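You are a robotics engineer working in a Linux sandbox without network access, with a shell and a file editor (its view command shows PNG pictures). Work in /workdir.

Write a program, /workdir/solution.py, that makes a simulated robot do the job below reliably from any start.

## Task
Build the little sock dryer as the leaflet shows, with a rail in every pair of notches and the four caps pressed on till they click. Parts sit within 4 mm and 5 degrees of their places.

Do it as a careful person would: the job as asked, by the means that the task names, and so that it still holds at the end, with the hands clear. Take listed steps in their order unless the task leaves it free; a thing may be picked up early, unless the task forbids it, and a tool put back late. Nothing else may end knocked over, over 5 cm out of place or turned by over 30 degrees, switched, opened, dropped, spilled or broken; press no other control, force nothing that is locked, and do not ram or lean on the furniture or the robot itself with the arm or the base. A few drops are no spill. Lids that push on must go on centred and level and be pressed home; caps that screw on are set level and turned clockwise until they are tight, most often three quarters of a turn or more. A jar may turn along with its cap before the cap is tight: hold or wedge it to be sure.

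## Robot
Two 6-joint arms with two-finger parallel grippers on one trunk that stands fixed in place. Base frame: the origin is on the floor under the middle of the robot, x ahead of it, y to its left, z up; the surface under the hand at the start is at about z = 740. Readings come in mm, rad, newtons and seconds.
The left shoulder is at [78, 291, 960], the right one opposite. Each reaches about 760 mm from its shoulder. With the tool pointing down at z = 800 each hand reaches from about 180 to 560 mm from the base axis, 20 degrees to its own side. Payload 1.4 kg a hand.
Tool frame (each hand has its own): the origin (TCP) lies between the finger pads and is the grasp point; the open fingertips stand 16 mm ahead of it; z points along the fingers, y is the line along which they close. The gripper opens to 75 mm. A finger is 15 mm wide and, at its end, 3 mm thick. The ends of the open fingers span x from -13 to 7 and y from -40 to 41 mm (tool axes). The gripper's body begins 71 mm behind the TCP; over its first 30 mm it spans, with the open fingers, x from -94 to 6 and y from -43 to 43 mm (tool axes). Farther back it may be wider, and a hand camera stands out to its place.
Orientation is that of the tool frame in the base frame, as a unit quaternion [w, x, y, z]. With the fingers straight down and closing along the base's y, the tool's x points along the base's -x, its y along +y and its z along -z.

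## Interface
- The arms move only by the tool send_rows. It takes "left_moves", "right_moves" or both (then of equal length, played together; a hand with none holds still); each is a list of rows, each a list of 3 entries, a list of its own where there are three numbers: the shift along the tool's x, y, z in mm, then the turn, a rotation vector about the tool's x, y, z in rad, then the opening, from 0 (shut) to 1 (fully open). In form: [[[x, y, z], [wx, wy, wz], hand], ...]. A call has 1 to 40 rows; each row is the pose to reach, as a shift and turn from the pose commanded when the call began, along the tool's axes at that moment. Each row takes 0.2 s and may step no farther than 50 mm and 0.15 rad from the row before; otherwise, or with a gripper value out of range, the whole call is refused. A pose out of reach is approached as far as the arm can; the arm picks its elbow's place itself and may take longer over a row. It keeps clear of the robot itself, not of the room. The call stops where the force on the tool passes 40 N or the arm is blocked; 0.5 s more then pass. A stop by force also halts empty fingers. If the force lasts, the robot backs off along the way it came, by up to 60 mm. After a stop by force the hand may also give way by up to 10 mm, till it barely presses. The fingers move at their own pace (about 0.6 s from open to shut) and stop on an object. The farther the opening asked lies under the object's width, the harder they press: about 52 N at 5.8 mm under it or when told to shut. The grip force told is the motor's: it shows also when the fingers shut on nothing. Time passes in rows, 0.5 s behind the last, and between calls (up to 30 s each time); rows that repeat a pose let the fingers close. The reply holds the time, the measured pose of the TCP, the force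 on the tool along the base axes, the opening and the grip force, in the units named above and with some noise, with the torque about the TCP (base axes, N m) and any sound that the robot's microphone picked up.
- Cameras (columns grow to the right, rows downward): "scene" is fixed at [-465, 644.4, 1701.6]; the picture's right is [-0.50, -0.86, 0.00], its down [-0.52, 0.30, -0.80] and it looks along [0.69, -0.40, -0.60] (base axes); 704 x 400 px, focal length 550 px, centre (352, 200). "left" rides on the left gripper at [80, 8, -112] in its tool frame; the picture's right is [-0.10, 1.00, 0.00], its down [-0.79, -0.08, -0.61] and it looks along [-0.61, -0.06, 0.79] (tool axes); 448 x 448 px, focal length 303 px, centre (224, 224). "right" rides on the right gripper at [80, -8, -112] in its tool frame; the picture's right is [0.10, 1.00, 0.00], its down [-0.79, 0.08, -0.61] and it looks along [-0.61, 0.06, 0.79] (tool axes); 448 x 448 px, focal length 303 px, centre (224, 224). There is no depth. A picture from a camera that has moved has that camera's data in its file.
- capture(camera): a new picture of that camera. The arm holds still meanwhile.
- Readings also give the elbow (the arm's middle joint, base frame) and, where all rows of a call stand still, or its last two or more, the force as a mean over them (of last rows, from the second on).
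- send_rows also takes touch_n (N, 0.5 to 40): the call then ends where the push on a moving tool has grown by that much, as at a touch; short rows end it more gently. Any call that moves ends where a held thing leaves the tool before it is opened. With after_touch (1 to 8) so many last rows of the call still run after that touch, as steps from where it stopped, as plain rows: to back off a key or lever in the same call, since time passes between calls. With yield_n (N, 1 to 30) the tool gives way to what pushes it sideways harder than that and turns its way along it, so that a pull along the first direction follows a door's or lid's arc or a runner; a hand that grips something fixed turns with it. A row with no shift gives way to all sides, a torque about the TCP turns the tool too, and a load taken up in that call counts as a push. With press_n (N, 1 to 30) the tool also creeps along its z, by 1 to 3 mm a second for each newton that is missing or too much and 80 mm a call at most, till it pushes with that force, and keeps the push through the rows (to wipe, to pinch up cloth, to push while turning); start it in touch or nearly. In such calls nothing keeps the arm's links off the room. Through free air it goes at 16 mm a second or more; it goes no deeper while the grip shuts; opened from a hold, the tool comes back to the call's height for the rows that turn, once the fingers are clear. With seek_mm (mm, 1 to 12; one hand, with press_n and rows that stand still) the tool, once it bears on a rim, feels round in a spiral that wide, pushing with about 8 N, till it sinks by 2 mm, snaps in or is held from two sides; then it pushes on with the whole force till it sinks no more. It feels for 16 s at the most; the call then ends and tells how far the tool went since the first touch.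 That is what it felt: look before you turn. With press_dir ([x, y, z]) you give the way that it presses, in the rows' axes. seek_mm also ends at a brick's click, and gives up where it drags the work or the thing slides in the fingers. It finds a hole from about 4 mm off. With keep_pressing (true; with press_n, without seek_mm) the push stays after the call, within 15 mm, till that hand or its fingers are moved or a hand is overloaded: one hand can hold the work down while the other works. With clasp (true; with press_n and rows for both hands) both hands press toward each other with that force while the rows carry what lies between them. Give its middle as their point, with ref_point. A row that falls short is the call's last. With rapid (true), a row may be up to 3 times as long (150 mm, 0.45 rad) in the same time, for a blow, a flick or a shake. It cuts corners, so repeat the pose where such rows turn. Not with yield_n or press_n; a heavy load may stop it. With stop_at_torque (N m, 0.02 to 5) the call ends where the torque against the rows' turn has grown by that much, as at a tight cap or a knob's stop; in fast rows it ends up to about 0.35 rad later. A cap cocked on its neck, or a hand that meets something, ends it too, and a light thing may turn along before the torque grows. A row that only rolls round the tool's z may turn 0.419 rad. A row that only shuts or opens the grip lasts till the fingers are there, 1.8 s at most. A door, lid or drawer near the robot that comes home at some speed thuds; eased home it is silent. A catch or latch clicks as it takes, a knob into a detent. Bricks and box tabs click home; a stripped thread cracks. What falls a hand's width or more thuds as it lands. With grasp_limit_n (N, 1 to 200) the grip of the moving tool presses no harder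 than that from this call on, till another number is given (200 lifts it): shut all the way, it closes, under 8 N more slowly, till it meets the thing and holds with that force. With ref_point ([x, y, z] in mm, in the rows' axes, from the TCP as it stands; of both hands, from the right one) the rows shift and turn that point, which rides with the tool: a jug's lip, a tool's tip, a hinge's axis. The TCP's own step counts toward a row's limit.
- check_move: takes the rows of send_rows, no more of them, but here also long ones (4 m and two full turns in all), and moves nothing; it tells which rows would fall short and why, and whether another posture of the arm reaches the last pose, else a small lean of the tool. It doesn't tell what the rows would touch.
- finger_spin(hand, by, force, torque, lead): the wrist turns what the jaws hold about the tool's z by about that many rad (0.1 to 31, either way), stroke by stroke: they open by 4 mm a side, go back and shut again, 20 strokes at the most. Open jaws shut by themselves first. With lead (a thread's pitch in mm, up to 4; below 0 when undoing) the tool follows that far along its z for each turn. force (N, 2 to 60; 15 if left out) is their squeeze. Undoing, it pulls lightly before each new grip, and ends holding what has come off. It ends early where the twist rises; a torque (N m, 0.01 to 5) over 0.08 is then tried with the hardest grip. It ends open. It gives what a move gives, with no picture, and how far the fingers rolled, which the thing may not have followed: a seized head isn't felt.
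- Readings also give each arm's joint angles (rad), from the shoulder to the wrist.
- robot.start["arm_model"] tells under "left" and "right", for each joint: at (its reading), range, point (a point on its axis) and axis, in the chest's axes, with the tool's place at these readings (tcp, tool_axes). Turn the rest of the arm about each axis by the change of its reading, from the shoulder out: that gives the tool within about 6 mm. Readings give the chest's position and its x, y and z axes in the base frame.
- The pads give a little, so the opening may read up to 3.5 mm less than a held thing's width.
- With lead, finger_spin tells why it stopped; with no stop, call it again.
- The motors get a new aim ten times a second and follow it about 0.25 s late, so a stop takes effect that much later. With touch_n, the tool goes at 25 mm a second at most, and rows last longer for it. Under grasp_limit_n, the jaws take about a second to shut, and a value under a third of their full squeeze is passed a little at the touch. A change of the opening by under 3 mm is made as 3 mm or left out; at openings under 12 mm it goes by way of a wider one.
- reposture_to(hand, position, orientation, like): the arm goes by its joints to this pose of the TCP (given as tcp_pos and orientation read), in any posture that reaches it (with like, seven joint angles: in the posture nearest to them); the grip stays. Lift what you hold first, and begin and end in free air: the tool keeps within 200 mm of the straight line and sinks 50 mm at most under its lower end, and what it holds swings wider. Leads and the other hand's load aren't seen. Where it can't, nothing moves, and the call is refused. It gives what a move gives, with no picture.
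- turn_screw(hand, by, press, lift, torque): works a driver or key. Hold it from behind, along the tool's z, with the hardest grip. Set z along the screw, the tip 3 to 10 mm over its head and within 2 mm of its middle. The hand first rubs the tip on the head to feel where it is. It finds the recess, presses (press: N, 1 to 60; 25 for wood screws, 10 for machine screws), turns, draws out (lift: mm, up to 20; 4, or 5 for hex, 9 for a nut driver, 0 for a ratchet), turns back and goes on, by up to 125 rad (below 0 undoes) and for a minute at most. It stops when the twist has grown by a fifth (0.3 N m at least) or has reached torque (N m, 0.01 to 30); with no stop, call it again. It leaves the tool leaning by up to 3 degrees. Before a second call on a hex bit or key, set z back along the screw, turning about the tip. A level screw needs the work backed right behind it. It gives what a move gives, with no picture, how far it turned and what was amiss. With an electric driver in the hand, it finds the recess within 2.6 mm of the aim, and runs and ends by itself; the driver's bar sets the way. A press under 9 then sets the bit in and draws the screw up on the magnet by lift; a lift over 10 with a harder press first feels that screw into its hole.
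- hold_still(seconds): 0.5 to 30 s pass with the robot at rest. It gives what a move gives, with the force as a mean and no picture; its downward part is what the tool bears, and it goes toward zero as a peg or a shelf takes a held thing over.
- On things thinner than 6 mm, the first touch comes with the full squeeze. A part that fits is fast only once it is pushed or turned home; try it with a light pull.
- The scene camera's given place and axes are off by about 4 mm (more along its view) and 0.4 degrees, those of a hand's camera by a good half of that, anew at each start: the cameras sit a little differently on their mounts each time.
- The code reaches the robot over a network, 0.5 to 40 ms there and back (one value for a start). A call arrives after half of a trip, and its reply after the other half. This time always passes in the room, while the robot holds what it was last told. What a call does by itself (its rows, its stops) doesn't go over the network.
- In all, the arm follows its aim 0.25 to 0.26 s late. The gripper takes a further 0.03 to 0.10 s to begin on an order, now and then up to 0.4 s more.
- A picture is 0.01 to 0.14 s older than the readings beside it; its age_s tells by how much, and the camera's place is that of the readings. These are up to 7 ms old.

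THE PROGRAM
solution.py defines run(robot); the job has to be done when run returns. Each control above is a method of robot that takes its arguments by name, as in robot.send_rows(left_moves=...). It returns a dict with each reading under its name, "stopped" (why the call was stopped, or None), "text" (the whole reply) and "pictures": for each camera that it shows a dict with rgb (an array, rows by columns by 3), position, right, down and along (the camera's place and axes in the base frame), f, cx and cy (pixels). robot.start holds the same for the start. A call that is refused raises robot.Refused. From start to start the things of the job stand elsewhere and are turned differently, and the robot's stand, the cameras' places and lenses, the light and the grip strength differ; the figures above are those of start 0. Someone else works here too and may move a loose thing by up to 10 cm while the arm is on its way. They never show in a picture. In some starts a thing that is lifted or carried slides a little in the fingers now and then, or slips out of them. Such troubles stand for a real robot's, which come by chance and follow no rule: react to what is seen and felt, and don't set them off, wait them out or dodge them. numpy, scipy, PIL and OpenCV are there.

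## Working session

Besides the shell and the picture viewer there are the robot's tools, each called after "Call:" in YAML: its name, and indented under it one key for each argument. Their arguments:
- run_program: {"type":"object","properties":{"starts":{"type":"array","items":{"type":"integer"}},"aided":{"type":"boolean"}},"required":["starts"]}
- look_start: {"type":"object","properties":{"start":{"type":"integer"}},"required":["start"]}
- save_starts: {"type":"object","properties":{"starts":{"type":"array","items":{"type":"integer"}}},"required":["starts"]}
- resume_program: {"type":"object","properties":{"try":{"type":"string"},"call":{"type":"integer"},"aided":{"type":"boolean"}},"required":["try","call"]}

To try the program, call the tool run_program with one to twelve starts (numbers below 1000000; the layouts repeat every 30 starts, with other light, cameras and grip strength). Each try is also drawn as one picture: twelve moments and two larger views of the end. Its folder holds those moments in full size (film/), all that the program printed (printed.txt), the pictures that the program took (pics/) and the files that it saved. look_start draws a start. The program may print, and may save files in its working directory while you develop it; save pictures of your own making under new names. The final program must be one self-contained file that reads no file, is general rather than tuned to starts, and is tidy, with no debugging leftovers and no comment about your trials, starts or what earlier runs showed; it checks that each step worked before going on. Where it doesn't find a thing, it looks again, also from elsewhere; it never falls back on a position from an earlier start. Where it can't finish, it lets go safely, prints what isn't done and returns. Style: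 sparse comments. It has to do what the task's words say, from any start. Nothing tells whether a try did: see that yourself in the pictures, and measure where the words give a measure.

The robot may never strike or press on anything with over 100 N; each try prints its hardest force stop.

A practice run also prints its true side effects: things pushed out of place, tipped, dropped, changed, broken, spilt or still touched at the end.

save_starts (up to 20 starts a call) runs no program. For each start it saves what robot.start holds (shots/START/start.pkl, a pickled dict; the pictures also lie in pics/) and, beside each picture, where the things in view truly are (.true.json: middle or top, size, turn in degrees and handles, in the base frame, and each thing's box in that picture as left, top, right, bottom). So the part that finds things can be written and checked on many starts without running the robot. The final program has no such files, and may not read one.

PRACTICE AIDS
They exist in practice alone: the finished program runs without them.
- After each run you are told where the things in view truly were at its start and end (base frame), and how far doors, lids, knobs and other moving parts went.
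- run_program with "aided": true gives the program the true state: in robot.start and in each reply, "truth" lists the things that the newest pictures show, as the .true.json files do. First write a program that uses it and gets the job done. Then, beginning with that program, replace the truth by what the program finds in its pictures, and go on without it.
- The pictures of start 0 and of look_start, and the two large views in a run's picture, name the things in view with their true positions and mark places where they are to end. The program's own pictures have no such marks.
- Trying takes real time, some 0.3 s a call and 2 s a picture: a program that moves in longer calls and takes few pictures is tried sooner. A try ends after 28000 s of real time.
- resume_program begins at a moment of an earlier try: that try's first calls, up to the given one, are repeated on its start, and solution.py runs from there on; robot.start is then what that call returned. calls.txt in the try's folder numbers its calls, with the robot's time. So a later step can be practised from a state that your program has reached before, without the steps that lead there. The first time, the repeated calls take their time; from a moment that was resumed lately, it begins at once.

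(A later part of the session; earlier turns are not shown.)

Call:
run_program:
  starts: [7,9,10,12,3,8,17,25,28,5]

```text
start 7: the program ran to its end; ended at 1643 s after 733 calls; force stops 0; side effects: none; picture: runs/017_start7/film.png
truly, at the start (base frame, mm): dryer base middle [488.0, 109.0, 760.0], turned -24.0 degrees; drying rail middle [439.0, 607.0, 771.0], turned -2.0 degrees; drying rail middle [438.0, 577.0, 771.0], turned -2.0 degrees; drying rail middle [438.0, 547.0, 771.0], turned -2.0 degrees; drying rail middle [437.0, 517.0, 771.0], turned -2.0 degrees; drying rail middle [436.0, 487.0, 771.0], turned -2.0 degrees; drying rail middle [435.0, 457.0, 771.0], turned -2.0 degrees; drying rail middle [434.0, 427.0, 771.0], turned -2.0 degrees; drying rail middle [434.0, 397.0, 771.0], turned -2.0 degrees; dryer upright middle [340.0, -320.0, 876.0], turned -90.0 degrees; dryer upright middle [410.0, -320.0, 876.0], turned -90.0 degrees; dryer upright middle [480.0, -320.0, 876.0], turned -90.0 degrees; dryer upright middle [550.0, -320.0, 876.0], turned -90.0 degrees; wide dryer arm middle [445.0, -125.0, 764.0], turned 0.0 degrees; wide dryer arm middle [591.0, -169.0, 764.0], turned -1.0 degrees; narrow dryer arm middle [445.0, -211.0, 764.0], turned 0.0 degrees
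truly, at the end (base frame, mm): dryer base middle [441.0, 86.0, 760.0], turned -35.0 degrees; drying rail middle [407.0, 37.0, 880.0], turned -35.0 degrees; drying rail middle [440.0, 86.0, 980.0], turned -35.0 degrees; drying rail middle [442.0, 85.0, 880.0], turned -35.0 degrees; drying rail middle [475.0, 135.0, 980.0], turned -35.0 degrees; drying rail middle [406.0, 38.0, 980.0], turned -35.0 degrees; drying rail middle [386.0, 9.0, 880.0], turned -35.0 degrees; drying rail middle [477.0, 134.0, 880.0], turned -35.0 degrees; drying rail middle [497.0, 163.0, 880.0], turned -35.0 degrees; dryer upright middle [564.0, 34.0, 873.0], turned -69.0 degrees; dryer upright middle [352.0, 184.0, 873.0], turned -34.0 degrees; dryer upright middle [531.0, -13.0, 873.0], turned -69.0 degrees; dryer upright middle [318.0, 137.0, 873.0], turned -35.0 degrees; wide dryer arm middle [335.0, 161.0, 876.0], turned 55.0 degrees; wide dryer arm middle [548.0, 11.0, 876.0], turned 55.0 degrees; narrow dryer arm middle [548.0, 11.0, 976.0], turned 54.0 degrees
The sock dryer is built.

start 9: the program ran to its end; ended at 1774 s after 738 calls; force stops 0; side effects: none; picture: runs/017_start9/film.png
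truly, at the start (base frame, mm): dryer base middle [518.0, 142.0, 760.0], turned 85.0 degrees; drying rail middle [465.0, 609.0, 771.0], turned -17.0 degrees; drying rail middle [457.0, 580.0, 771.0], turned -17.0 degrees; drying rail middle [448.0, 552.0, 771.0], turned -17.0 degrees; drying rail middle [440.0, 523.0, 771.0], turned -17.0 degrees; drying rail middle [431.0, 494.0, 771.0], turned -17.0 degrees; drying rail middle [423.0, 465.0, 771.0], turned -17.0 degrees; drying rail middle [414.0, 437.0, 771.0], turned -17.0 degrees; drying rail middle [405.0, 408.0, 771.0], turned -17.0 degrees; dryer upright middle [340.0, -269.0, 876.0], turned -93.0 degrees; dryer upright middle [410.0, -270.0, 876.0], turned -90.0 degrees; dryer upright middle [480.0, -270.0, 876.0], turned -90.0 degrees; dryer upright middle [550.0, -270.0, 876.0], turned -90.0 degrees; wide dryer arm middle [601.0, -208.0, 764.0], turned -99.0 degrees; wide dryer arm middle [445.0, -118.0, 764.0], turned 0.0 degrees; narrow dryer arm middle [445.0, -161.0, 764.0], turned 0.0 degrees
truly, at the end (base frame, mm): dryer base middle [412.0, 125.0, 760.0], turned 153.0 degrees; drying rail middle [455.0, 209.0, 880.0], turned -27.0 degrees; drying rail middle [369.0, 40.0, 880.0], turned -27.0 degrees; drying rail middle [438.0, 179.0, 880.0], turned -27.0 degrees; drying rail middle [385.0, 71.0, 880.0], turned -27.0 degrees; drying rail middle [384.0, 72.0, 980.0], turned -27.0 degrees; drying rail middle [440.0, 178.0, 980.0], turned -27.0 degrees; drying rail middle [411.0, 125.0, 880.0], turned -27.0 degrees; drying rail middle [412.0, 125.0, 980.0], turned -27.0 degrees; dryer upright middle [541.0, 93.0, 873.0], turned -60.0 degrees; dryer upright middle [515.0, 41.0, 873.0], turned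 -59.0 degrees; dryer upright middle [309.0, 209.0, 873.0], turned -24.0 degrees; dryer upright middle [283.0, 158.0, 873.0], turned -24.0 degrees; wide dryer arm middle [296.0, 183.0, 876.0], turned -116.0 degrees; wide dryer arm middle [528.0, 67.0, 876.0], turned 63.0 degrees; narrow dryer arm middle [528.0, 66.0, 976.0], turned 64.0 degrees
The sock dryer is built.

start 10: the program ran to its end; ended at 1976 s after 788 calls; force stops 0; side effects: none; picture: runs/017_start10/film.png
truly, at the start (base frame, mm): dryer base middle [591.0, 13.0, 760.0], turned 179.0 degrees; drying rail middle [485.0, 442.0, 771.0], turned 25.0 degrees; drying rail middle [498.0, 415.0, 771.0], turned 25.0 degrees; drying rail middle [511.0, 388.0, 771.0], turned 25.0 degrees; drying rail middle [523.0, 360.0, 771.0], turned 25.0 degrees; drying rail middle [536.0, 333.0, 771.0], turned 25.0 degrees; drying rail middle [548.0, 306.0, 771.0], turned 25.0 degrees; drying rail middle [561.0, 279.0, 771.0], turned 25.0 degrees; drying rail middle [574.0, 251.0, 771.0], turned 25.0 degrees; dryer upright middle [440.0, -370.0, 876.0], turned -90.0 degrees; dryer upright middle [510.0, -370.0, 876.0], turned -90.0 degrees; dryer upright middle [580.0, -370.0, 876.0], turned -90.0 degrees; dryer upright middle [650.0, -370.0, 876.0], turned -90.0 degrees; wide dryer arm middle [545.0, -175.0, 764.0], turned 0.0 degrees; wide dryer arm middle [545.0, -218.0, 764.0], turned 0.0 degrees; narrow dryer arm middle [696.0, -295.0, 764.0], turned -91.0 degrees
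truly, at the end (base frame, mm): dryer base middle [488.0, -3.0, 760.0], turned 172.0 degrees; drying rail middle [488.0, -4.0, 880.0], turned -8.0 degrees; drying rail middle [480.0, -63.0, 880.0], turned -8.0 degrees; drying rail middle [511.0, 388.0, 771.0], turned 25.0 degrees; drying rail middle [523.0, 360.0, 771.0], turned 25.0 degrees; drying rail middle [476.0, -98.0, 880.0], turned -8.0 degrees; drying rail middle [548.0, 306.0, 771.0], turned 25.0 degrees; drying rail middle [500.0, 91.0, 880.0], turned -8.0 degrees; drying rail middle [497.0, 56.0, 880.0], turned -8.0 degrees; dryer upright middle [621.0, 8.0, 873.0], turned -53.0 degrees; dryer upright middle [613.0, -50.0, 873.0], turned -53.0 degrees; dryer upright middle [363.0, 43.0, 873.0], turned -23.0 degrees; dryer upright middle [355.0, -14.0, 873.0], turned -38.0 degrees; wide dryer arm middle [616.0, -21.0, 876.0], turned 82.0 degrees; wide dryer arm middle [359.0, 14.0, 876.0], turned 82.0 degrees; narrow dryer arm middle [359.0, 15.0, 976.0], turned -98.0 degrees
Not in place: 4 x cap
Not in place: 3 x rail

start 12: the program ran to its end; ended at 1560 s after 684 calls; force stops 0; side effects: none; picture: runs/017_start12/film.png
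truly, at the start (base frame, mm): dryer base middle [534.0, 86.0, 760.0], turned 90.0 degrees; drying rail middle [560.0, 552.0, 771.0], turned -10.0 degrees; drying rail middle [554.0, 523.0, 771.0], turned -10.0 degrees; drying rail middle [549.0, 493.0, 771.0], turned -10.0 degrees; drying rail middle [544.0, 464.0, 771.0], turned -10.0 degrees; drying rail middle [538.0, 434.0, 771.0], turned -10.0 degrees; drying rail middle [533.0, 405.0, 771.0], turned -10.0 degrees; drying rail middle [528.0, 375.0, 771.0], turned -10.0 degrees; drying rail middle [522.0, 346.0, 771.0], turned -10.0 degrees; dryer upright middle [390.0, -320.0, 876.0], turned -90.0 degrees; dryer upright middle [460.0, -320.0, 876.0], turned -90.0 degrees; dryer upright middle [530.0, -320.0, 876.0], turned -90.0 degrees; dryer upright middle [600.0, -320.0, 876.0], turned -90.0 degrees; wide dryer arm middle [495.0, -125.0, 764.0], turned 0.0 degrees; wide dryer arm middle [495.0, -168.0, 764.0], turned 0.0 degrees; narrow dryer arm middle [495.0, -211.0, 764.0], turned 0.0 degrees
truly, at the end (base frame, mm): dryer base middle [453.0, 98.0, 760.0], turned 126.0 degrees; drying rail middle [405.0, 62.0, 980.0], turned -54.0 degrees; drying rail middle [454.0, 98.0, 980.0], turned -54.0 degrees; drying rail middle [502.0, 133.0, 980.0], turned -54.0 degrees; drying rail middle [376.0, 43.0, 880.0], turned -54.0 degrees; drying rail middle [405.0, 63.0, 880.0], turned -54.0 degrees; drying rail middle [453.0, 98.0, 880.0], turned -54.0 degrees; drying rail middle [501.0, 134.0, 880.0], turned -54.0 degrees; drying rail middle [530.0, 154.0, 880.0], turned -54.0 degrees; dryer upright middle [400.0, 220.0, 873.0], turned 6.0 degrees; dryer upright middle [553.0, 10.0, 873.0], turned -54.0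 degrees; dryer upright middle [353.0, 186.0, 873.0], turned -24.0 degrees; dryer upright middle [506.0, -24.0, 873.0], turned -53.0 degrees; wide dryer arm middle [377.0, 203.0, 876.0], turned 36.0 degrees; wide dryer arm middle [530.0, -7.0, 876.0], turned 36.0 degrees; narrow dryer arm middle [377.0, 203.0, 976.0], turned 36.0 degrees
The sock dryer is built.

start 3: the program ran to its end; ended at 1536 s after 620 calls; force stops 0; side effects: none; picture: runs/017_start3/film.png
truly, at the start (base frame, mm): dryer base middle [472.0, 146.0, 760.0], turned -85.0 degrees; drying rail middle [436.0, 594.0, 771.0], turned -9.0 degrees; drying rail middle [432.0, 564.0, 771.0], turned -9.0 degrees; drying rail middle [427.0, 535.0, 771.0], turned -9.0 degrees; drying rail middle [423.0, 505.0, 771.0], turned -9.0 degrees; drying rail middle [418.0, 475.0, 771.0], turned -9.0 degrees; drying rail middle [414.0, 446.0, 771.0], turned -9.0 degrees; drying rail middle [409.0, 416.0, 771.0], turned -9.0 degrees; drying rail middle [405.0, 386.0, 771.0], turned -9.0 degrees; dryer upright middle [290.0, -270.0, 876.0], turned -90.0 degrees; dryer upright middle [360.0, -270.0, 876.0], turned -90.0 degrees; dryer upright middle [430.0, -270.0, 876.0], turned -90.0 degrees; dryer upright middle [500.0, -270.0, 876.0], turned -90.0 degrees; wide dryer arm middle [395.0, -75.0, 764.0], turned 0.0 degrees; wide dryer arm middle [395.0, -118.0, 764.0], turned 0.0 degrees; narrow dryer arm middle [395.0, -161.0, 764.0], turned 0.0 degrees
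truly, at the end (base frame, mm): dryer base middle [397.0, 133.0, 760.0], turned -31.0 degrees; drying rail middle [445.0, 215.0, 880.0], turned -31.0 degrees; drying rail middle [428.0, 184.0, 880.0], turned -31.0 degrees; drying rail middle [348.0, 52.0, 880.0], turned -31.0 degrees; drying rail middle [366.0, 82.0, 880.0], turned -31.0 degrees; drying rail middle [418.0, 475.0, 771.0], turned -9.0 degrees; drying rail middle [414.0, 446.0, 771.0], turned -9.0 degrees; drying rail middle [409.0, 416.0, 771.0], turned -9.0 degrees; drying rail middle [398.0, 133.0, 880.0], turned -31.0 degrees; dryer upright middle [524.0, 92.0, 873.0], turned -41.0 degrees; dryer upright middle [300.0, 225.0, 873.0], turned -2.0 degrees; dryer upright middle [494.0, 42.0, 873.0], turned -46.0 degrees; dryer upright middle [270.0, 175.0, 873.0], turned -31.0 degrees; wide dryer arm middle [285.0, 200.0, 876.0], turned 59.0 degrees; wide dryer arm middle [509.0, 67.0, 876.0], turned 59.0 degrees; narrow dryer arm middle [509.0, 67.0, 976.0], turned 59.0 degrees
Traceback (most recent call last):
  File "/workdir/src/e_arm.py", line 199, in call
    reply = getattr(self.robot, control)(**arguments)
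  File "/workdir/dev/harness.py", line 45, in f
    if G.n>G.limit or G.troubles<0: raise Abort
                                    ^^^^^^^^^^^
harness.Abort

start 8: the program ran to its end; ended at 706 s after 284 calls; force stops 0; side effects: none; picture: runs/017_start8/film.png
truly, at the start (base frame, mm): dryer base middle [486.0, 63.0, 760.0], turned -78.0 degrees; drying rail middle [431.0, 546.0, 771.0], turned 3.0 degrees; drying rail middle [432.0, 517.0, 771.0], turned 3.0 degrees; drying rail middle [434.0, 487.0, 771.0], turned 3.0 degrees; drying rail middle [435.0, 457.0, 771.0], turned 3.0 degrees; drying rail middle [437.0, 427.0, 771.0], turned 3.0 degrees; drying rail middle [438.0, 397.0, 771.0], turned 3.0 degrees; drying rail middle [440.0, 367.0, 771.0], turned 3.0 degrees; drying rail middle [442.0, 337.0, 771.0], turned 3.0 degrees; dryer upright middle [342.0, -365.0, 876.0], turned -91.0 degrees; dryer upright middle [412.0, -367.0, 876.0], turned -91.0 degrees; dryer upright middle [482.0, -368.0, 876.0], turned -91.0 degrees; dryer upright middle [552.0, -370.0, 876.0], turned -91.0 degrees; wide dryer arm middle [451.0, -172.0, 764.0], turned -1.0 degrees; wide dryer arm middle [632.0, -341.0, 752.0], turned -92.0 degrees; narrow dryer arm middle [450.0, -258.0, 764.0], turned -1.0 degrees
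truly, at the end (base frame, mm): dryer base middle [419.0, 45.0, 760.0], turned -44.0 degrees; drying rail middle [431.0, 546.0, 771.0], turned 3.0 degrees; drying rail middle [432.0, 517.0, 771.0], turned 3.0 degrees; drying rail middle [434.0, 487.0, 771.0], turned 3.0 degrees; drying rail middle [435.0, 457.0, 771.0], turned 3.0 degrees; drying rail middle [437.0, 427.0, 771.0], turned 3.0 degrees; drying rail middle [438.0, 397.0, 771.0], turned 3.0 degrees; drying rail middle [440.0, 367.0, 771.0], turned 3.0 degrees; drying rail middle [442.0, 337.0, 771.0], turned 3.0 degrees; dryer upright middle [533.0, -24.0, 873.0], turned -44.0 degrees; dryer upright middle [345.0, 156.0, 873.0], turned -14.0 degrees; dryer upright middle [492.0, -66.0, 873.0], turned -44.0 degrees; dryer upright middle [305.0, 115.0, 873.0], turned -167.0 degrees; wide dryer arm middle [512.0, -45.0, 876.0], turned 46.0 degrees; wide dryer arm middle [637.0, -350.0, 752.0], turned -81.0 degrees; narrow dryer arm middle [447.0, -258.0, 764.0], turned -2.0 degrees
Traceback (most recent call last):
  File "/workdir/src/e_arm.py", line 199, in call
    reply = getattr(self.robot, control)(**arguments)
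  File "/workdir/dev/harness.py", line 45, in f
    if G.n>G.limit or G.troubles<0: raise Abort
                                    ^^^^^^^^^^^
harness.Abort

start 17: the program ran to its end; ended at 2060 s after 863 calls; force stops 0; side effects: none; picture: runs/017_start17/film.png
truly, at the start (base frame, mm): dryer base middle [478.0, 196.0, 760.0], turned -88.0 degrees; drying rail middle [447.0, 655.0, 771.0], turned -9.0 degrees; drying rail middle [442.0, 625.0, 771.0], turned -9.0 degrees; drying rail middle [437.0, 596.0, 771.0], turned -9.0 degrees; drying rail middle [433.0, 566.0, 771.0], turned -9.0 degrees; drying rail middle [428.0, 537.0, 771.0], turned -9.0 degrees; drying rail middle [423.0, 507.0, 771.0], turned -9.0 degrees; drying rail middle [418.0, 477.0, 771.0], turned -9.0 degrees; drying rail middle [414.0, 448.0, 771.0], turned -9.0 degrees; dryer upright middle [340.0, -220.0, 876.0], turned -90.0 degrees; dryer upright middle [410.0, -220.0, 876.0], turned -90.0 degrees; dryer upright middle [480.0, -220.0, 876.0], turned -90.0 degrees; dryer upright middle [550.0, -220.0, 876.0], turned -90.0 degrees; wide dryer arm middle [445.0, -25.0, 764.0], turned 0.0 degrees; wide dryer arm middle [445.0, -68.0, 764.0], turned 0.0 degrees; narrow dryer arm middle [629.0, -55.0, 752.0], turned 88.0 degrees
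truly, at the end (base frame, mm): dryer base middle [407.0, 169.0, 760.0], turned -29.0 degrees; drying rail middle [451.0, 253.0, 880.0], turned -29.0 degrees; drying rail middle [435.0, 222.0, 880.0], turned -29.0 degrees; drying rail middle [406.0, 170.0, 880.0], turned -29.0 degrees; drying rail middle [360.0, 86.0, 880.0], turned -29.0 degrees; drying rail middle [378.0, 117.0, 880.0], turned -29.0 degrees; drying rail middle [380.0, 116.0, 980.0], turned -29.0 degrees; drying rail middle [435.0, 222.0, 980.0], turned -29.0 degrees; drying rail middle [407.0, 170.0, 980.0], turned -29.0 degrees; dryer upright middle [535.0, 132.0, 873.0], turned -41.0 degrees; dryer upright middle [307.0, 257.0, 873.0], turned 17.0 degrees; dryer upright middle [507.0, 81.0, 873.0], turned -60.0 degrees; dryer upright middle [279.0, 206.0, 873.0], turned -43.0 degrees; wide dryer arm middle [521.0, 106.0, 876.0], turned 61.0 degrees; wide dryer arm middle [293.0, 232.0, 876.0], turned 61.0 degrees; narrow dryer arm middle [293.0, 231.0, 976.0], turned -119.0 degrees
The sock dryer is built.

start 25: the program ran to its end; ended at 1746 s after 706 calls; force stops 0; side effects: none; picture: runs/017_start25/film.png
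truly, at the start (base frame, mm): dryer base middle [485.0, 57.0, 760.0], turned 104.0 degrees; drying rail middle [498.0, 505.0, 771.0], turned -8.0 degrees; drying rail middle [493.0, 475.0, 771.0], turned -8.0 degrees; drying rail middle [489.0, 445.0, 771.0], turned -8.0 degrees; drying rail middle [485.0, 416.0, 771.0], turned -8.0 degrees; drying rail middle [480.0, 386.0, 771.0], turned -8.0 degrees; drying rail middle [476.0, 356.0, 771.0], turned -8.0 degrees; drying rail middle [472.0, 327.0, 771.0], turned -8.0 degrees; drying rail middle [467.0, 297.0, 771.0], turned -8.0 degrees; dryer upright middle [340.0, -370.0, 876.0], turned -90.0 degrees; dryer upright middle [410.0, -370.0, 876.0], turned -90.0 degrees; dryer upright middle [480.0, -370.0, 876.0], turned -90.0 degrees; dryer upright middle [550.0, -370.0, 876.0], turned -90.0 degrees; wide dryer arm middle [445.0, -175.0, 764.0], turned 0.0 degrees; wide dryer arm middle [445.0, -218.0, 764.0], turned 0.0 degrees; narrow dryer arm middle [630.0, -355.0, 752.0], turned -83.0 degrees
truly, at the end (base frame, mm): dryer base middle [402.0, 51.0, 760.0], turned 137.0 degrees; drying rail middle [444.0, 94.0, 980.0], turned -43.0 degrees; drying rail middle [402.0, 51.0, 980.0], turned -43.0 degrees; drying rail middle [361.0, 8.0, 980.0], turned -43.0 degrees; drying rail middle [360.0, 8.0, 880.0], turned -43.0 degrees; drying rail middle [337.0, -18.0, 880.0], turned -43.0 degrees; drying rail middle [403.0, 50.0, 880.0], turned -43.0 degrees; drying rail middle [443.0, 95.0, 880.0], turned -43.0 degrees; drying rail middle [467.0, 120.0, 880.0], turned -43.0 degrees; dryer upright middle [517.0, -17.0, 873.0], turned -45.0 degrees; dryer upright middle [328.0, 161.0, 873.0], turned -13.0 degrees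; dryer upright middle [477.0, -59.0, 873.0], turned -43.0 degrees; dryer upright middle [288.0, 119.0, 873.0], turned -13.0 degrees; wide dryer arm middle [497.0, -38.0, 876.0], turned 47.0 degrees; wide dryer arm middle [308.0, 140.0, 876.0], turned 47.0 degrees; narrow dryer arm middle [308.0, 140.0, 976.0], turned 46.0 degrees
The sock dryer is built.

start 28: the program ran to its end; ended at 1711 s after 731 calls; force stops 0; side effects: none; picture: runs/017_start28/film.png
truly, at the start (base frame, mm): dryer base middle [480.0, 138.0, 760.0], turned -81.0 degrees; drying rail middle [403.0, 561.0, 771.0], turned -2.0 degrees; drying rail middle [402.0, 532.0, 771.0], turned -2.0 degrees; drying rail middle [400.0, 502.0, 771.0], turned -2.0 degrees; drying rail middle [399.0, 472.0, 771.0], turned -2.0 degrees; drying rail middle [398.0, 442.0, 771.0], turned -2.0 degrees; drying rail middle [397.0, 412.0, 771.0], turned -2.0 degrees; drying rail middle [396.0, 382.0, 771.0], turned -2.0 degrees; drying rail middle [394.0, 352.0, 771.0], turned -2.0 degrees; dryer upright middle [290.0, -270.0, 876.0], turned -90.0 degrees; dryer upright middle [360.0, -270.0, 876.0], turned -90.0 degrees; dryer upright middle [430.0, -270.0, 876.0], turned -90.0 degrees; dryer upright middle [500.0, -270.0, 876.0], turned -90.0 degrees; wide dryer arm middle [395.0, -75.0, 764.0], turned 0.0 degrees; wide dryer arm middle [583.0, -259.0, 752.0], turned -98.0 degrees; narrow dryer arm middle [395.0, -161.0, 764.0], turned 0.0 degrees
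truly, at the end (base frame, mm): dryer base middle [364.0, 111.0, 760.0], turned -17.0 degrees; drying rail middle [346.0, 54.0, 880.0], turned -17.0 degrees; drying rail middle [383.0, 168.0, 880.0], turned -17.0 degrees; drying rail middle [393.0, 202.0, 880.0], turned -17.0 degrees; drying rail middle [364.0, 111.0, 980.0], turned -17.0 degrees; drying rail middle [381.0, 168.0, 980.0], turned -17.0 degrees; drying rail middle [346.0, 54.0, 980.0], turned -17.0 degrees; drying rail middle [365.0, 111.0, 880.0], turned -17.0 degrees; drying rail middle [336.0, 20.0, 880.0], turned -17.0 degrees; dryer upright middle [497.0, 101.0, 873.0], turned -48.0 degrees; dryer upright middle [480.0, 46.0, 873.0], turned -48.0 degrees; dryer upright middle [248.0, 177.0, 873.0], turned -15.0 degrees; dryer upright middle [231.0, 121.0, 873.0], turned -15.0 degrees; wide dryer arm middle [240.0, 149.0, 876.0], turned 73.0 degrees; wide dryer arm middle [488.0, 74.0, 876.0], turned -107.0 degrees; narrow dryer arm middle [488.0, 73.0, 976.0], turned 73.0 degrees
The sock dryer is built.

start 5: the program ran to its end; ended at 1736 s after 741 calls; force stops 0; side effects: none; picture: runs/017_start5/film.png
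truly, at the start (base frame, mm): dryer base middle [598.0, 38.0, 760.0], turned 2.0 degrees; drying rail middle [493.0, 446.0, 771.0], turned 14.0 degrees; drying rail middle [500.0, 417.0, 771.0], turned 14.0 degrees; drying rail middle [507.0, 387.0, 771.0], turned 14.0 degrees; drying rail middle [514.0, 358.0, 771.0], turned 14.0 degrees; drying rail middle [521.0, 329.0, 771.0], turned 14.0 degrees; drying rail middle [528.0, 300.0, 771.0], turned 14.0 degrees; drying rail middle [535.0, 271.0, 771.0], turned 14.0 degrees; drying rail middle [542.0, 242.0, 771.0], turned 14.0 degrees; dryer upright middle [440.0, -370.0, 876.0], turned -90.0 degrees; dryer upright middle [510.0, -370.0, 876.0], turned -90.0 degrees; dryer upright middle [580.0, -370.0, 876.0], turned -90.0 degrees; dryer upright middle [650.0, -370.0, 876.0], turned -90.0 degrees; wide dryer arm middle [697.0, -137.0, 762.0], turned 21.0 degrees; wide dryer arm middle [545.0, -218.0, 764.0], turned 0.0 degrees; narrow dryer arm middle [545.0, -261.0, 764.0], turned 0.0 degrees
truly, at the end (base frame, mm): dryer base middle [492.0, 28.0, 760.0], turned -11.0 degrees; drying rail middle [481.0, -31.0, 880.0], turned -11.0 degrees; drying rail middle [493.0, 28.0, 880.0], turned -11.0 degrees; drying rail middle [505.0, 87.0, 880.0], turned -11.0 degrees; drying rail middle [512.0, 121.0, 880.0], turned -11.0 degrees; drying rail middle [482.0, -31.0, 980.0], turned -11.0 degrees; drying rail middle [493.0, 28.0, 980.0], turned -11.0 degrees; drying rail middle [504.0, 87.0, 980.0], turned -11.0 degrees; drying rail middle [474.0, -65.0, 880.0], turned -12.0 degrees; dryer upright middle [626.0, 31.0, 873.0], turned -45.0 degrees; dryer upright middle [614.0, -26.0, 873.0], turned -45.0 degrees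; dryer upright middle [371.0, 83.0, 873.0], turned -26.0 degrees; dryer upright middle [359.0, 26.0, 873.0], turned -43.0 degrees; wide dryer arm middle [365.0, 54.0, 876.0], turned 78.0 degrees; wide dryer arm middle [620.0, 3.0, 876.0], turned 78.0 degrees; narrow dryer arm middle [620.0, 3.0, 976.0], turned 79.0 degrees
The sock dryer is built.
```

```bash
cd /workdir; for s in 7 9 12 17 25 28 5 10 3 8; do echo "== $s"; grep -E "TROUBLE|STOPPED|REPLY|STUCK|DROPPED|END|Error|NOTE" runs/017_start$s/log.txt | grep -v "heard snap" | cut -c1-125 | head -24; done
```

```text
== 7
[193] STUCK 100.0
[203] STUCK 100.0
[214] STUCK 100.0
[223] STUCK 100.0
[224] NOTE the wide does not go in
[224] TROUBLE the wide does not go in
[248] STUCK 100.0
[259] STUCK 100.0
[267] STUCK 100.0
[281] STUCK 100.0
[282] NOTE the wide does not go in
[460] NOTE audit [4, 4, 4, 4, 4] [1.2 0.9 0.8 0.7 1.1]
[566] STOPPED stopped in row 7 (left hand): the arm was blocked; the commanded pose is now the measured one
[566] REPLY stopped in row 7 (left hand) the arm was blocked; the commanded pose is now the measured one
[575] TROUBLE the cap is not home
[731] NOTE audit [4, 4, 4, 4, 4, 4, 4, 4] [0.9 0.7 1.8 0.5 0.9 0.9 0.8 1.2]
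[733] CHECKPOINT END clock 1643 real 2553 cpu 329
== 9
[27] TROUBLE the base was moved
[275] STUCK 100.0
[419] NOTE audit [4, 4, 4, 4, 4] [0.9 1.3 0.8 1.5 1.3]
[467] STUCK 36.0
[652] TROUBLE the rail is not where it was
[737] NOTE audit [4, 4, 4, 4, 3, 4, 4, 3] [1.3 0.8 0.8 1.8 1.1 0.9 1.5 1. ]
[738] CHECKPOINT END clock 1774 real 2590 cpu 331
== 12
[372] NOTE audit [4, 4, 4, 4, 4] [0.9 1.2 0.7 1.5 1.5]
[497] STOPPED stopped in row 10 (left hand): the arm was blocked; the commanded pose is now the measured one
[497] REPLY stopped in row 10 (left hand) the arm was blocked; the commanded pose is now the measured one
[550] STOPPED stopped in row 5 (right hand): the arm was blocked (hand on something outside); the commanded pose is now the m
[550] REPLY stopped in row 5 (right hand) the arm was blocked (hand on something outside); the commanded pose is now the meas
[559] TROUBLE the cap is not home
[644] TROUBLE the rail is not home
[682] NOTE audit [4, 4, 4, 4, 4, 3, 4, 2] [0.5 0.8 0.5 0.7 0.7 1.5 1.9 4.3]
[684] CHECKPOINT END clock 1560 real 2302 cpu 283
== 17
[258] STUCK 100.0
[406] NOTE audit [4, 4, 4, 4, 4] [1.2 1.  0.6 0.7 0.9]
[651] REPLY right hand out of reach, approached as far as the arm can row 7 (row 7: the arm would meet the robot's body; shor
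[660] TROUBLE the cap is not home
[737] TROUBLE the rail is not home
[741] TROUBLE the rail is not where it was
[767] TROUBLE the rail is not home
[807] TROUBLE the rail is not home
[811] TROUBLE the rail is not where it was
[827] TROUBLE the rail was not gripped
[861] NOTE audit [4, 4, 4, 4, 4, 4, 4, 4] [1.4 0.5 0.7 1.3 0.9 0.5 0.6 0.6]
[863] CHECKPOINT END clock 2060 real 2952 cpu 393
== 25
[27] TROUBLE the base was moved
[366] NOTE audit [4, 4, 4, 4, 4] [0.9 0.8 0.8 0.6 0.8]
[705] NOTE audit [4, 4, 4, 4, 4, 4, 4, 4] [1.8 1.2 1.5 1.3 1.  0.7 0.8 0.7]
[706] CHECKPOINT END clock 1746 real 2593 cpu 328
== 28
[266] STUCK 100.0
[278] STUCK 100.0
[288] STUCK 100.0
[296] STUCK 100.0
[297] NOTE the wide does not go in
[417] NOTE audit [4, 4, 4, 4, 4] [1.3 0.9 1.2 0.9 1.3]
[429] TROUBLE the narrow was not gripped
[570] TROUBLE the cap is not where it was
[730] NOTE audit [4, 4, 4, 4, 4, 4, 4, 4] [1.6 0.6 1.4 0.9 0.6 1.1 1.2 1.4]
[731] CHECKPOINT END clock 1711 real 2494 cpu 317
== 5
[244] STUCK 100.0
[253] STUCK 100.0
[393] NOTE audit [4, 4, 4, 4, 4] [1.5 1.1 0.6 0.6 1.4]
[458] TROUBLE the narrow was not gripped
[569] STOPPED stopped in row 7 (right hand): the arm was blocked; the commanded pose is now the measured one
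[569] REPLY stopped in row 7 (right hand) the arm was blocked; the commanded pose is now the measured one
[578] TROUBLE the cap is not home
[616] STOPPED stopped in row 10 (right hand): the arm was blocked; the commanded pose is now the measured one
[616] REPLY stopped in row 10 (right hand) the arm was blocked; the commanded pose is now the measured one
[740] NOTE audit [4, 4, 4, 4, 4, 4, 4, 4] [1.7 0.7 0.6 0.8 1.2 1.  0.7 1.4]
[741] CHECKPOINT END clock 1736 real 2649 cpu 348
== 10
[35] TROUBLE the base was not gripped
[207] NOTE far from command [   6.4   93.7 -203.7   98.5   12.2   12.7]
[403] NOTE audit [4, 4, 4, 4, 4] [0.7 0.5 0.6 1.  0.8]
[466] TROUBLE the narrow is not where it was
[786] END trouble the cap could not be put in its place
[788] CHECKPOINT END clock 1976 real 2781 cpu 491
== 3
[381] NOTE audit [4, 4, 4, 4, 4] [0.9 1.3 1.4 1.3 0.9]
[433] STUCK 36.0
[504] TROUBLE the left arm cannot reach its goal
[551] TROUBLE the left arm cannot reach its goal
[551] TROUBLE the left arm cannot reach its goal
[551] TROUBLE the left arm cannot reach its goal
[620] TROUBLE no way was found to bring the cap to its place
[620] TROUBLE no way was found to bring the cap to its place
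[620] TROUBLE no way was found to bring the cap to its place
[620] TROUBLE no way was found to bring the cap to its place
[620] TROUBLE no way was found to bring the cap to its place
[620] TROUBLE no way was found to bring the cap to its place
[620] TROUBLE no way was found to bring the cap to its place
[620] TROUBLE no way was found to bring the cap to its place
[620] TROUBLE no way was found to bring the cap to its place
[620] TROUBLE no way was found to bring the cap to its place
[620] TROUBLE no way was found to bring the cap to its place
[620] TROUBLE no way was found to bring the cap to its place
[620] END trouble the cap could not be put in its place
    B.finish();checkpoint(B,'END')
== 8
[32] NOTE far from command [-13.  -15.6  36.6   5.9 -47.   87.9]
[120] STOPPED stopped in row 29 (right hand): the held thing left the tool; the commanded pose is now the measured one
[120] REPLY stopped in row 29 (right hand) the held thing left the tool; the commanded pose is now the measured one
[120] TROUBLE the upright slipped out of the fingers
[120] DROPPED
[121] REPLY heard thud
[162] TROUBLE the upright was not gripped
[257] TROUBLE the wide was not gripped
[276] TROUBLE the wide was not gripped
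[284] TROUBLE no way was found to bring the wide to its place
[284] TROUBLE no way was found to bring the wide to its place
[284] TROUBLE no way was found to bring the wide to its place
[284] TROUBLE no way was found to bring the wide to its place
[284] TROUBLE no way was found to bring the wide to its place
[284] TROUBLE no way was found to bring the wide to its place
[284] TROUBLE no way was found to bring the wide to its place
[284] TROUBLE no way was found to bring the wide to its place
[284] TROUBLE no way was found to bring the wide to its place
[284] TROUBLE no way was found to bring the wide to its place
[284] END trouble the wide could not be put in its place
    B.finish();checkpoint(B,'END')
```

View /workdir/runs/017_start7/film.png

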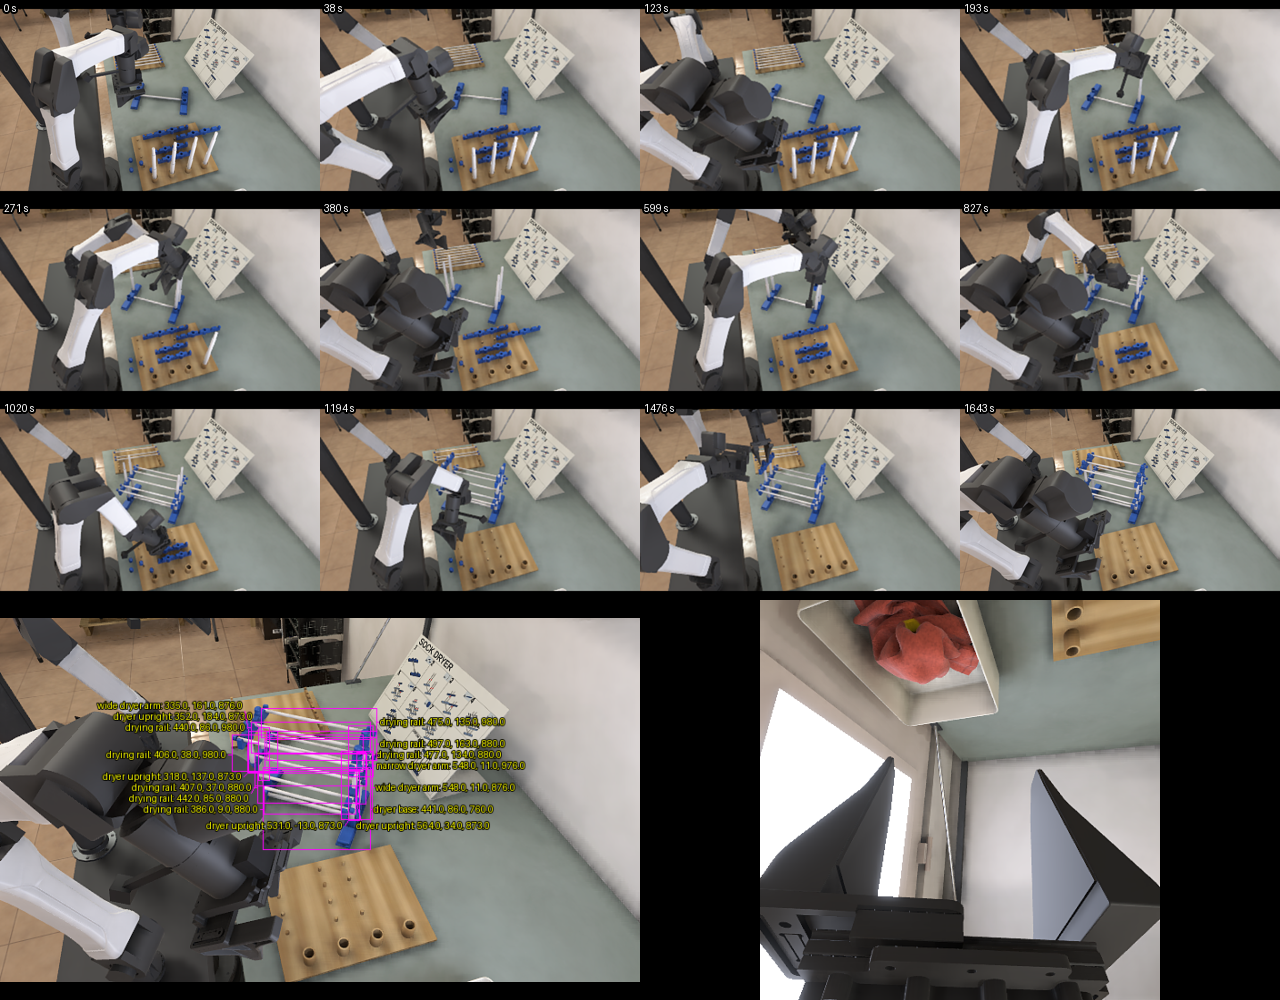

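```bash
cd /workdir && X="travel|watch" W=150 dev/lg 017 7 168 300 | grep -v " see " | head -120
```

```text
[168] guess wide 0.95/1701 [ 592.9 -177.3 764. ] [0. 0. 1.] yaw -1
[168] guess wide 0.96/1703 [ 592.9 -177.3 764. ] [0. 0. 1.] yaw -1
[168] guess wide 0.96/1706 [ 592.9 -177.3 763.9] [0. 0. 1.] yaw -1
[168] guess wide 0.35/627 [ 593.8 -177.3 765.5] [-0. 1. 0.] yaw 178
[168] guess wide 0.78/1311 [ 592.9 -177.3 763.9] [-0. 0. -1.] yaw 178
[168] MOVE right wi0 cost 4.6 w 12 tilt 42>42 at [-85.2 0. 21.3] to [552.1 3.5 863. ]
[174] take at [-1.3 -1.8 -0.8 0.4 0.2 -0.3]
[175] gap 11.2 12.0
[179] doubt 0.95 misfit [ -1.7 -1.4 148.9 -1.1 -0. 0.3]
[181] doubt 0.54 misfit [ -2.4 -1. 148.1 -0.8 0.4 0.2]
[182] settle 0.76 [ 0.1 0.4 139. -0.1 0.2 0.3]
[183] push to 127.5 F 0 [ -1.2 -2.4 123.2 -0.4 0.8 -0.1] f [6. 2.1 1.3]
[184] doubt 0.59 misfit [ -1.3 -1.9 123.8 -0.5 0.8 -0.2]
[186] doubt 0.41 misfit [ -1.3 -1.7 123.3 -0.4 1. -0.5]
[189] settle 0.65 [ -0.3 0.5 105. 0.1 0.3 -0.2]
[190] push to 93.0 F 0 [ 7.5 -0.9 100.5 0.6 -1.8 -0.6] f [0.6 0.4 3.1]
[191] push to 91.5 F 0 [ 6.5 -0.9 100.6 0.5 -1.8 -0.7] f [1.1 0.6 2.4]
[192] push to 95.6 F 2 [ 3.5 -2.6 99.9 0. -0.4 -0.6] f [-4.5 -2.5 0.8]
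[193] push to 94.9 F 3 [ 3.1 0.5 100.2 0.4 -0.8 -0.3] f [3.7 2.1 4.7]
[193] STUCK 100.0
[195] doubt 1.31 misfit [ 3.1 -1. 117.2 -0.4 -1.4 -1. ]
[196] doubt 0.51 misfit [ 1.5 -0.4 115.5 -0.1 -0.7 -1.2]
[199] settle 0.64 [ -0.1 -0.4 103.8 -0.2 0. -0.4]
[200] push to 91.8 F 0 [ 6.6 -2. 101.8 0.2 -1.6 -0.8] f [ 0.7 -0.2 3.6]
[201] push to 91.5 F 0 [ 6.3 -2.3 101.6 0.2 -1.6 -0.8] f [0. 0.7 4.7]
[202] push to 96.6 F 2 [ 4.2 -1.9 100.8 0. -0.4 -0.4] f [-5.1 -2.5 -0.1]
[203] push to 95.8 F 3 [ 3.7 -1.1 101.2 0.1 -0.8 -0.6] f [3.8 2.2 4.9]
[203] STUCK 100.0
[205] doubt 3.92 misfit [ 3.1 -0.6 111.9 -0.5 -0.8 -0.8]
[206] doubt 0.55 misfit [ 1.4 -0.7 110.8 -0.5 -0.1 -1.1]
[210] settle 0.84 [ -0.4 -0.1 103.4 -0.2 0.8 -0.5]
[211] push to 91.5 F 0 [ 3.6 -0.6 102.2 0.4 -1.4 -0.4] f [4.6 1.7 2.9]
[212] push to 97.2 F 2 [ -0.1 -2.5 100.5 -0.3 0.2 -0.4] f [-5.1 -2. -0.8]
[213] push to 95.5 F 1 [ 4.2 -0.4 101.1 0.4 -1.1 -0.3] f [3.9 0.8 5.3]
[214] push to 96.1 F 3 [ 3.3 -0.5 100. 0.3 -0.9 -0.2] f [ 2. -0.1 6. ]
[214] STUCK 100.0
[216] doubt 1.79 misfit [ 3.7 0.7 112. 0.1 0. -0. ]
[217] doubt 0.58 misfit [ 1.7 -0.2 114.8 0.3 -0.4 -0.4]
[218] settle 0.54 [ 1.3 -0.4 104.1 0.2 -0.1 -0.1]
[219] push to 92.1 F 0 [ 2.7 -1.1 102.5 0.2 -1.3 -0.8] f [3.5 1.5 1.7]
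[220] push to 91.5 F 0 [ 2.3 -1. 100.7 0. -1.2 -0.5] f [-2.2 -1.1 3. ]
[221] push to 91.5 F 0 [ 2.7 -1.2 101. 0. -1.2 -0.6] f [-6.1 -1.3 0.9]
[222] push to 96.0 F 2 [ 1.5 -0.9 100.7 0. -0.4 -0.3] f [-4.9 -1.3 0.9]
[223] push to 95.7 F 3 [ 2.7 -1.9 99.8 -0. -0.7 -0.5] f [-0.3 -0.7 7.5]
[223] STUCK 100.0
[224] NOTE the wide does not go in
[224] TROUBLE the wide does not go in
[228] doubt 1.80 misfit [ -3.2 -1.5 149.7 1.7 1.7 1.3]
[230] doubt 1.36 misfit [ 0.8 -3.1 150.2 0.8 0.6 0.8]
[232] doubt 0.62 misfit [ 3.5 -3.6 150.4 0.3 0.6 0.6]
[235] settle 0.72 [ 0.4 0.2 141.8 0.3 -0.4 0.6]
[236] push to 129.8 F 0 [ -0.8 -2.8 130.8 -0.2 -0.3 -0.1] f [5.6 1.5 1.9]
[237] push to 127.5 F 0 [ -2.6 -0.8 122.9 -0.2 0.7 -0.1] f [ 1. -0.4 1.9]
[238] doubt 0.66 misfit [ -2.5 -0.5 124. -0.2 0.5 -0.1]
[239] doubt 0.47 misfit [ -2.4 -0.4 123.8 -0.2 0.5 -0.1]
[242] settle 0.89 [ -0.6 0.6 103.9 0.1 0.2 0.2]
[243] push to 91.9 F 0 [ 6.9 -3.4 99.3 0.2 -1.6 -0.9] f [3.2 0.8 3.1]
[244] push to 91.5 F 0 [ 6.3 -3.1 98.7 0.1 -1.5 -0.7] f [3.5 0.2 2.8]
[245] push to 93.7 F 2 [ 4.1 -2.1 99.1 0. -0.9 -0.5] f [-1.5 -0.4 0.3]
[246] push to 94.1 F 3 [ 4.5 -2.7 97.4 0. -1. -0.7] f [3.4 1.3 5.6]
[247] push to 92.4 F 2 [ 4.6 -2.4 97.5 0.1 -1.1 -0.6] f [3.3 1.2 5.4]
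[248] push to 92.5 F 3 [ 4.8 -2.4 96.7 0. -1.1 -0.6] f [-1.2 -0.2 3.6]
[248] STUCK 100.0
[250] doubt 1.47 misfit [ 2.8 -0.5 116.5 -0. -0.8 -1. ]
[251] doubt 0.62 misfit [ 2.1 -1.1 116.9 -0.4 -1.1 -1.2]
[253] settle 0.68 [ -0.4 0.3 106.4 0.1 -0. 0.2]
[254] push to 94.4 F 0 [ 4.5 -3.1 100.4 0.1 -1.2 -0.5] f [ 0.3 -0.3 4.2]
[255] push to 91.5 F 0 [ 4.7 -2.2 100.9 0.2 -1.2 -0.5] f [2. 0.3 4.3]
[256] push to 95.9 F 2 [ 3.6 -1.5 100.4 0.2 -0.9 -0.3] f [-0.7 -1.6 1.7]
[257] push to 95.4 F 3 [ 3.5 -0.9 98.9 0.2 -0.8 -0.3] f [ 0.6 -0.6 6.8]
[258] push to 93.9 F 2 [ 3.4 -0.6 99.2 0.2 -0.9 -0.3] f [3.9 1.8 6.7]
[259] push to 94.2 F 3 [ 3.4 -0.8 98.1 0.2 -0.9 -0.3] f [1.7 0.5 7.2]
[259] STUCK 100.0
[261] doubt 1.82 misfit [ 4.4 -0.5 113.2 0.8 -0.7 -0. ]
[262] doubt 0.71 misfit [ 2.4 -0.5 113.2 0.2 -0.9 -0.3]
[263] settle 0.51 [ 0.5 0.1 106.5 0.1 -0.1 0.1]
[264] push to 94.5 F 0 [ 3.4 -2.2 101.1 0.1 -0.9 -0.5] f [3.4 0.1 3.9]
[265] push to 91.5 F 0 [ 4.6 -2.3 100. 0.2 -1.5 -0.8] f [ 0.6 -1.8 6.3]
[266] push to 95.0 F 2 [ 0.8 -0.1 98.9 0.2 -0.4 -0.2] f [-5.3 -2.7 0.8]
[267] push to 93.9 F 3 [ 2. -1.8 98.6 0. -0.7 -0.5] f [-0.5 -2.3 4.5]
[267] STUCK 100.0
[269] doubt 1.85 misfit [ -0.5 -0.5 112.2 0.1 0.1 -0.2]
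[271] doubt 0.64 misfit [ 1.6 -1.4 113. 0.2 -0.6 -0.5]
[277] settle 0.71 [ -1. 1. 104.5 0.3 0.1 0.3]
[278] push to 92.5 F 0 [ 4.1 -2.8 100.8 -0. -1.2 -0.4] f [ 3.3 -0.3 5.2]
[279] push to 91.5 F 0 [ 4.4 -2.3 99.7 0.1 -1.3 -0.4] f [ 1.8 -0.2 5.9]
[280] push to 94.7 F 2 [ 2.7 -1.7 99.4 0.1 -0.8 -0.2] f [-4. -2.5 1.1]
[281] push to 94.4 F 3 [ 3.2 -0.6 98.2 0.1 -0.7 -0.3] f [0.4 0. 7.9]
[281] STUCK 100.0
[282] NOTE the wide does not go in
[286] examine 4.46 [ 0.1 -0.4 0. -0.7 -0. 0.2] [0. 0.]
[287] examine 4.36 [ 2.2 -0.7 -0. 0. -0. 0.4] [-0. 0.]
[291] examine 0.52 [-0. 0. -0.1 -0.7 0. -0.3] [-0.1 -0.1]
[291] CHECKPOINT wide clock 635 real 1124 cpu 156
[291] MOVE right wi1 cost 5.4 w 12 tilt 42>42 at [-64.2 0. 21.3] to [341.5 156.2 862.6]
[298] take at [-1.7 -0.3 -0.3 0. 0.2 0.1]
[299] gap 11.2 12.0
```

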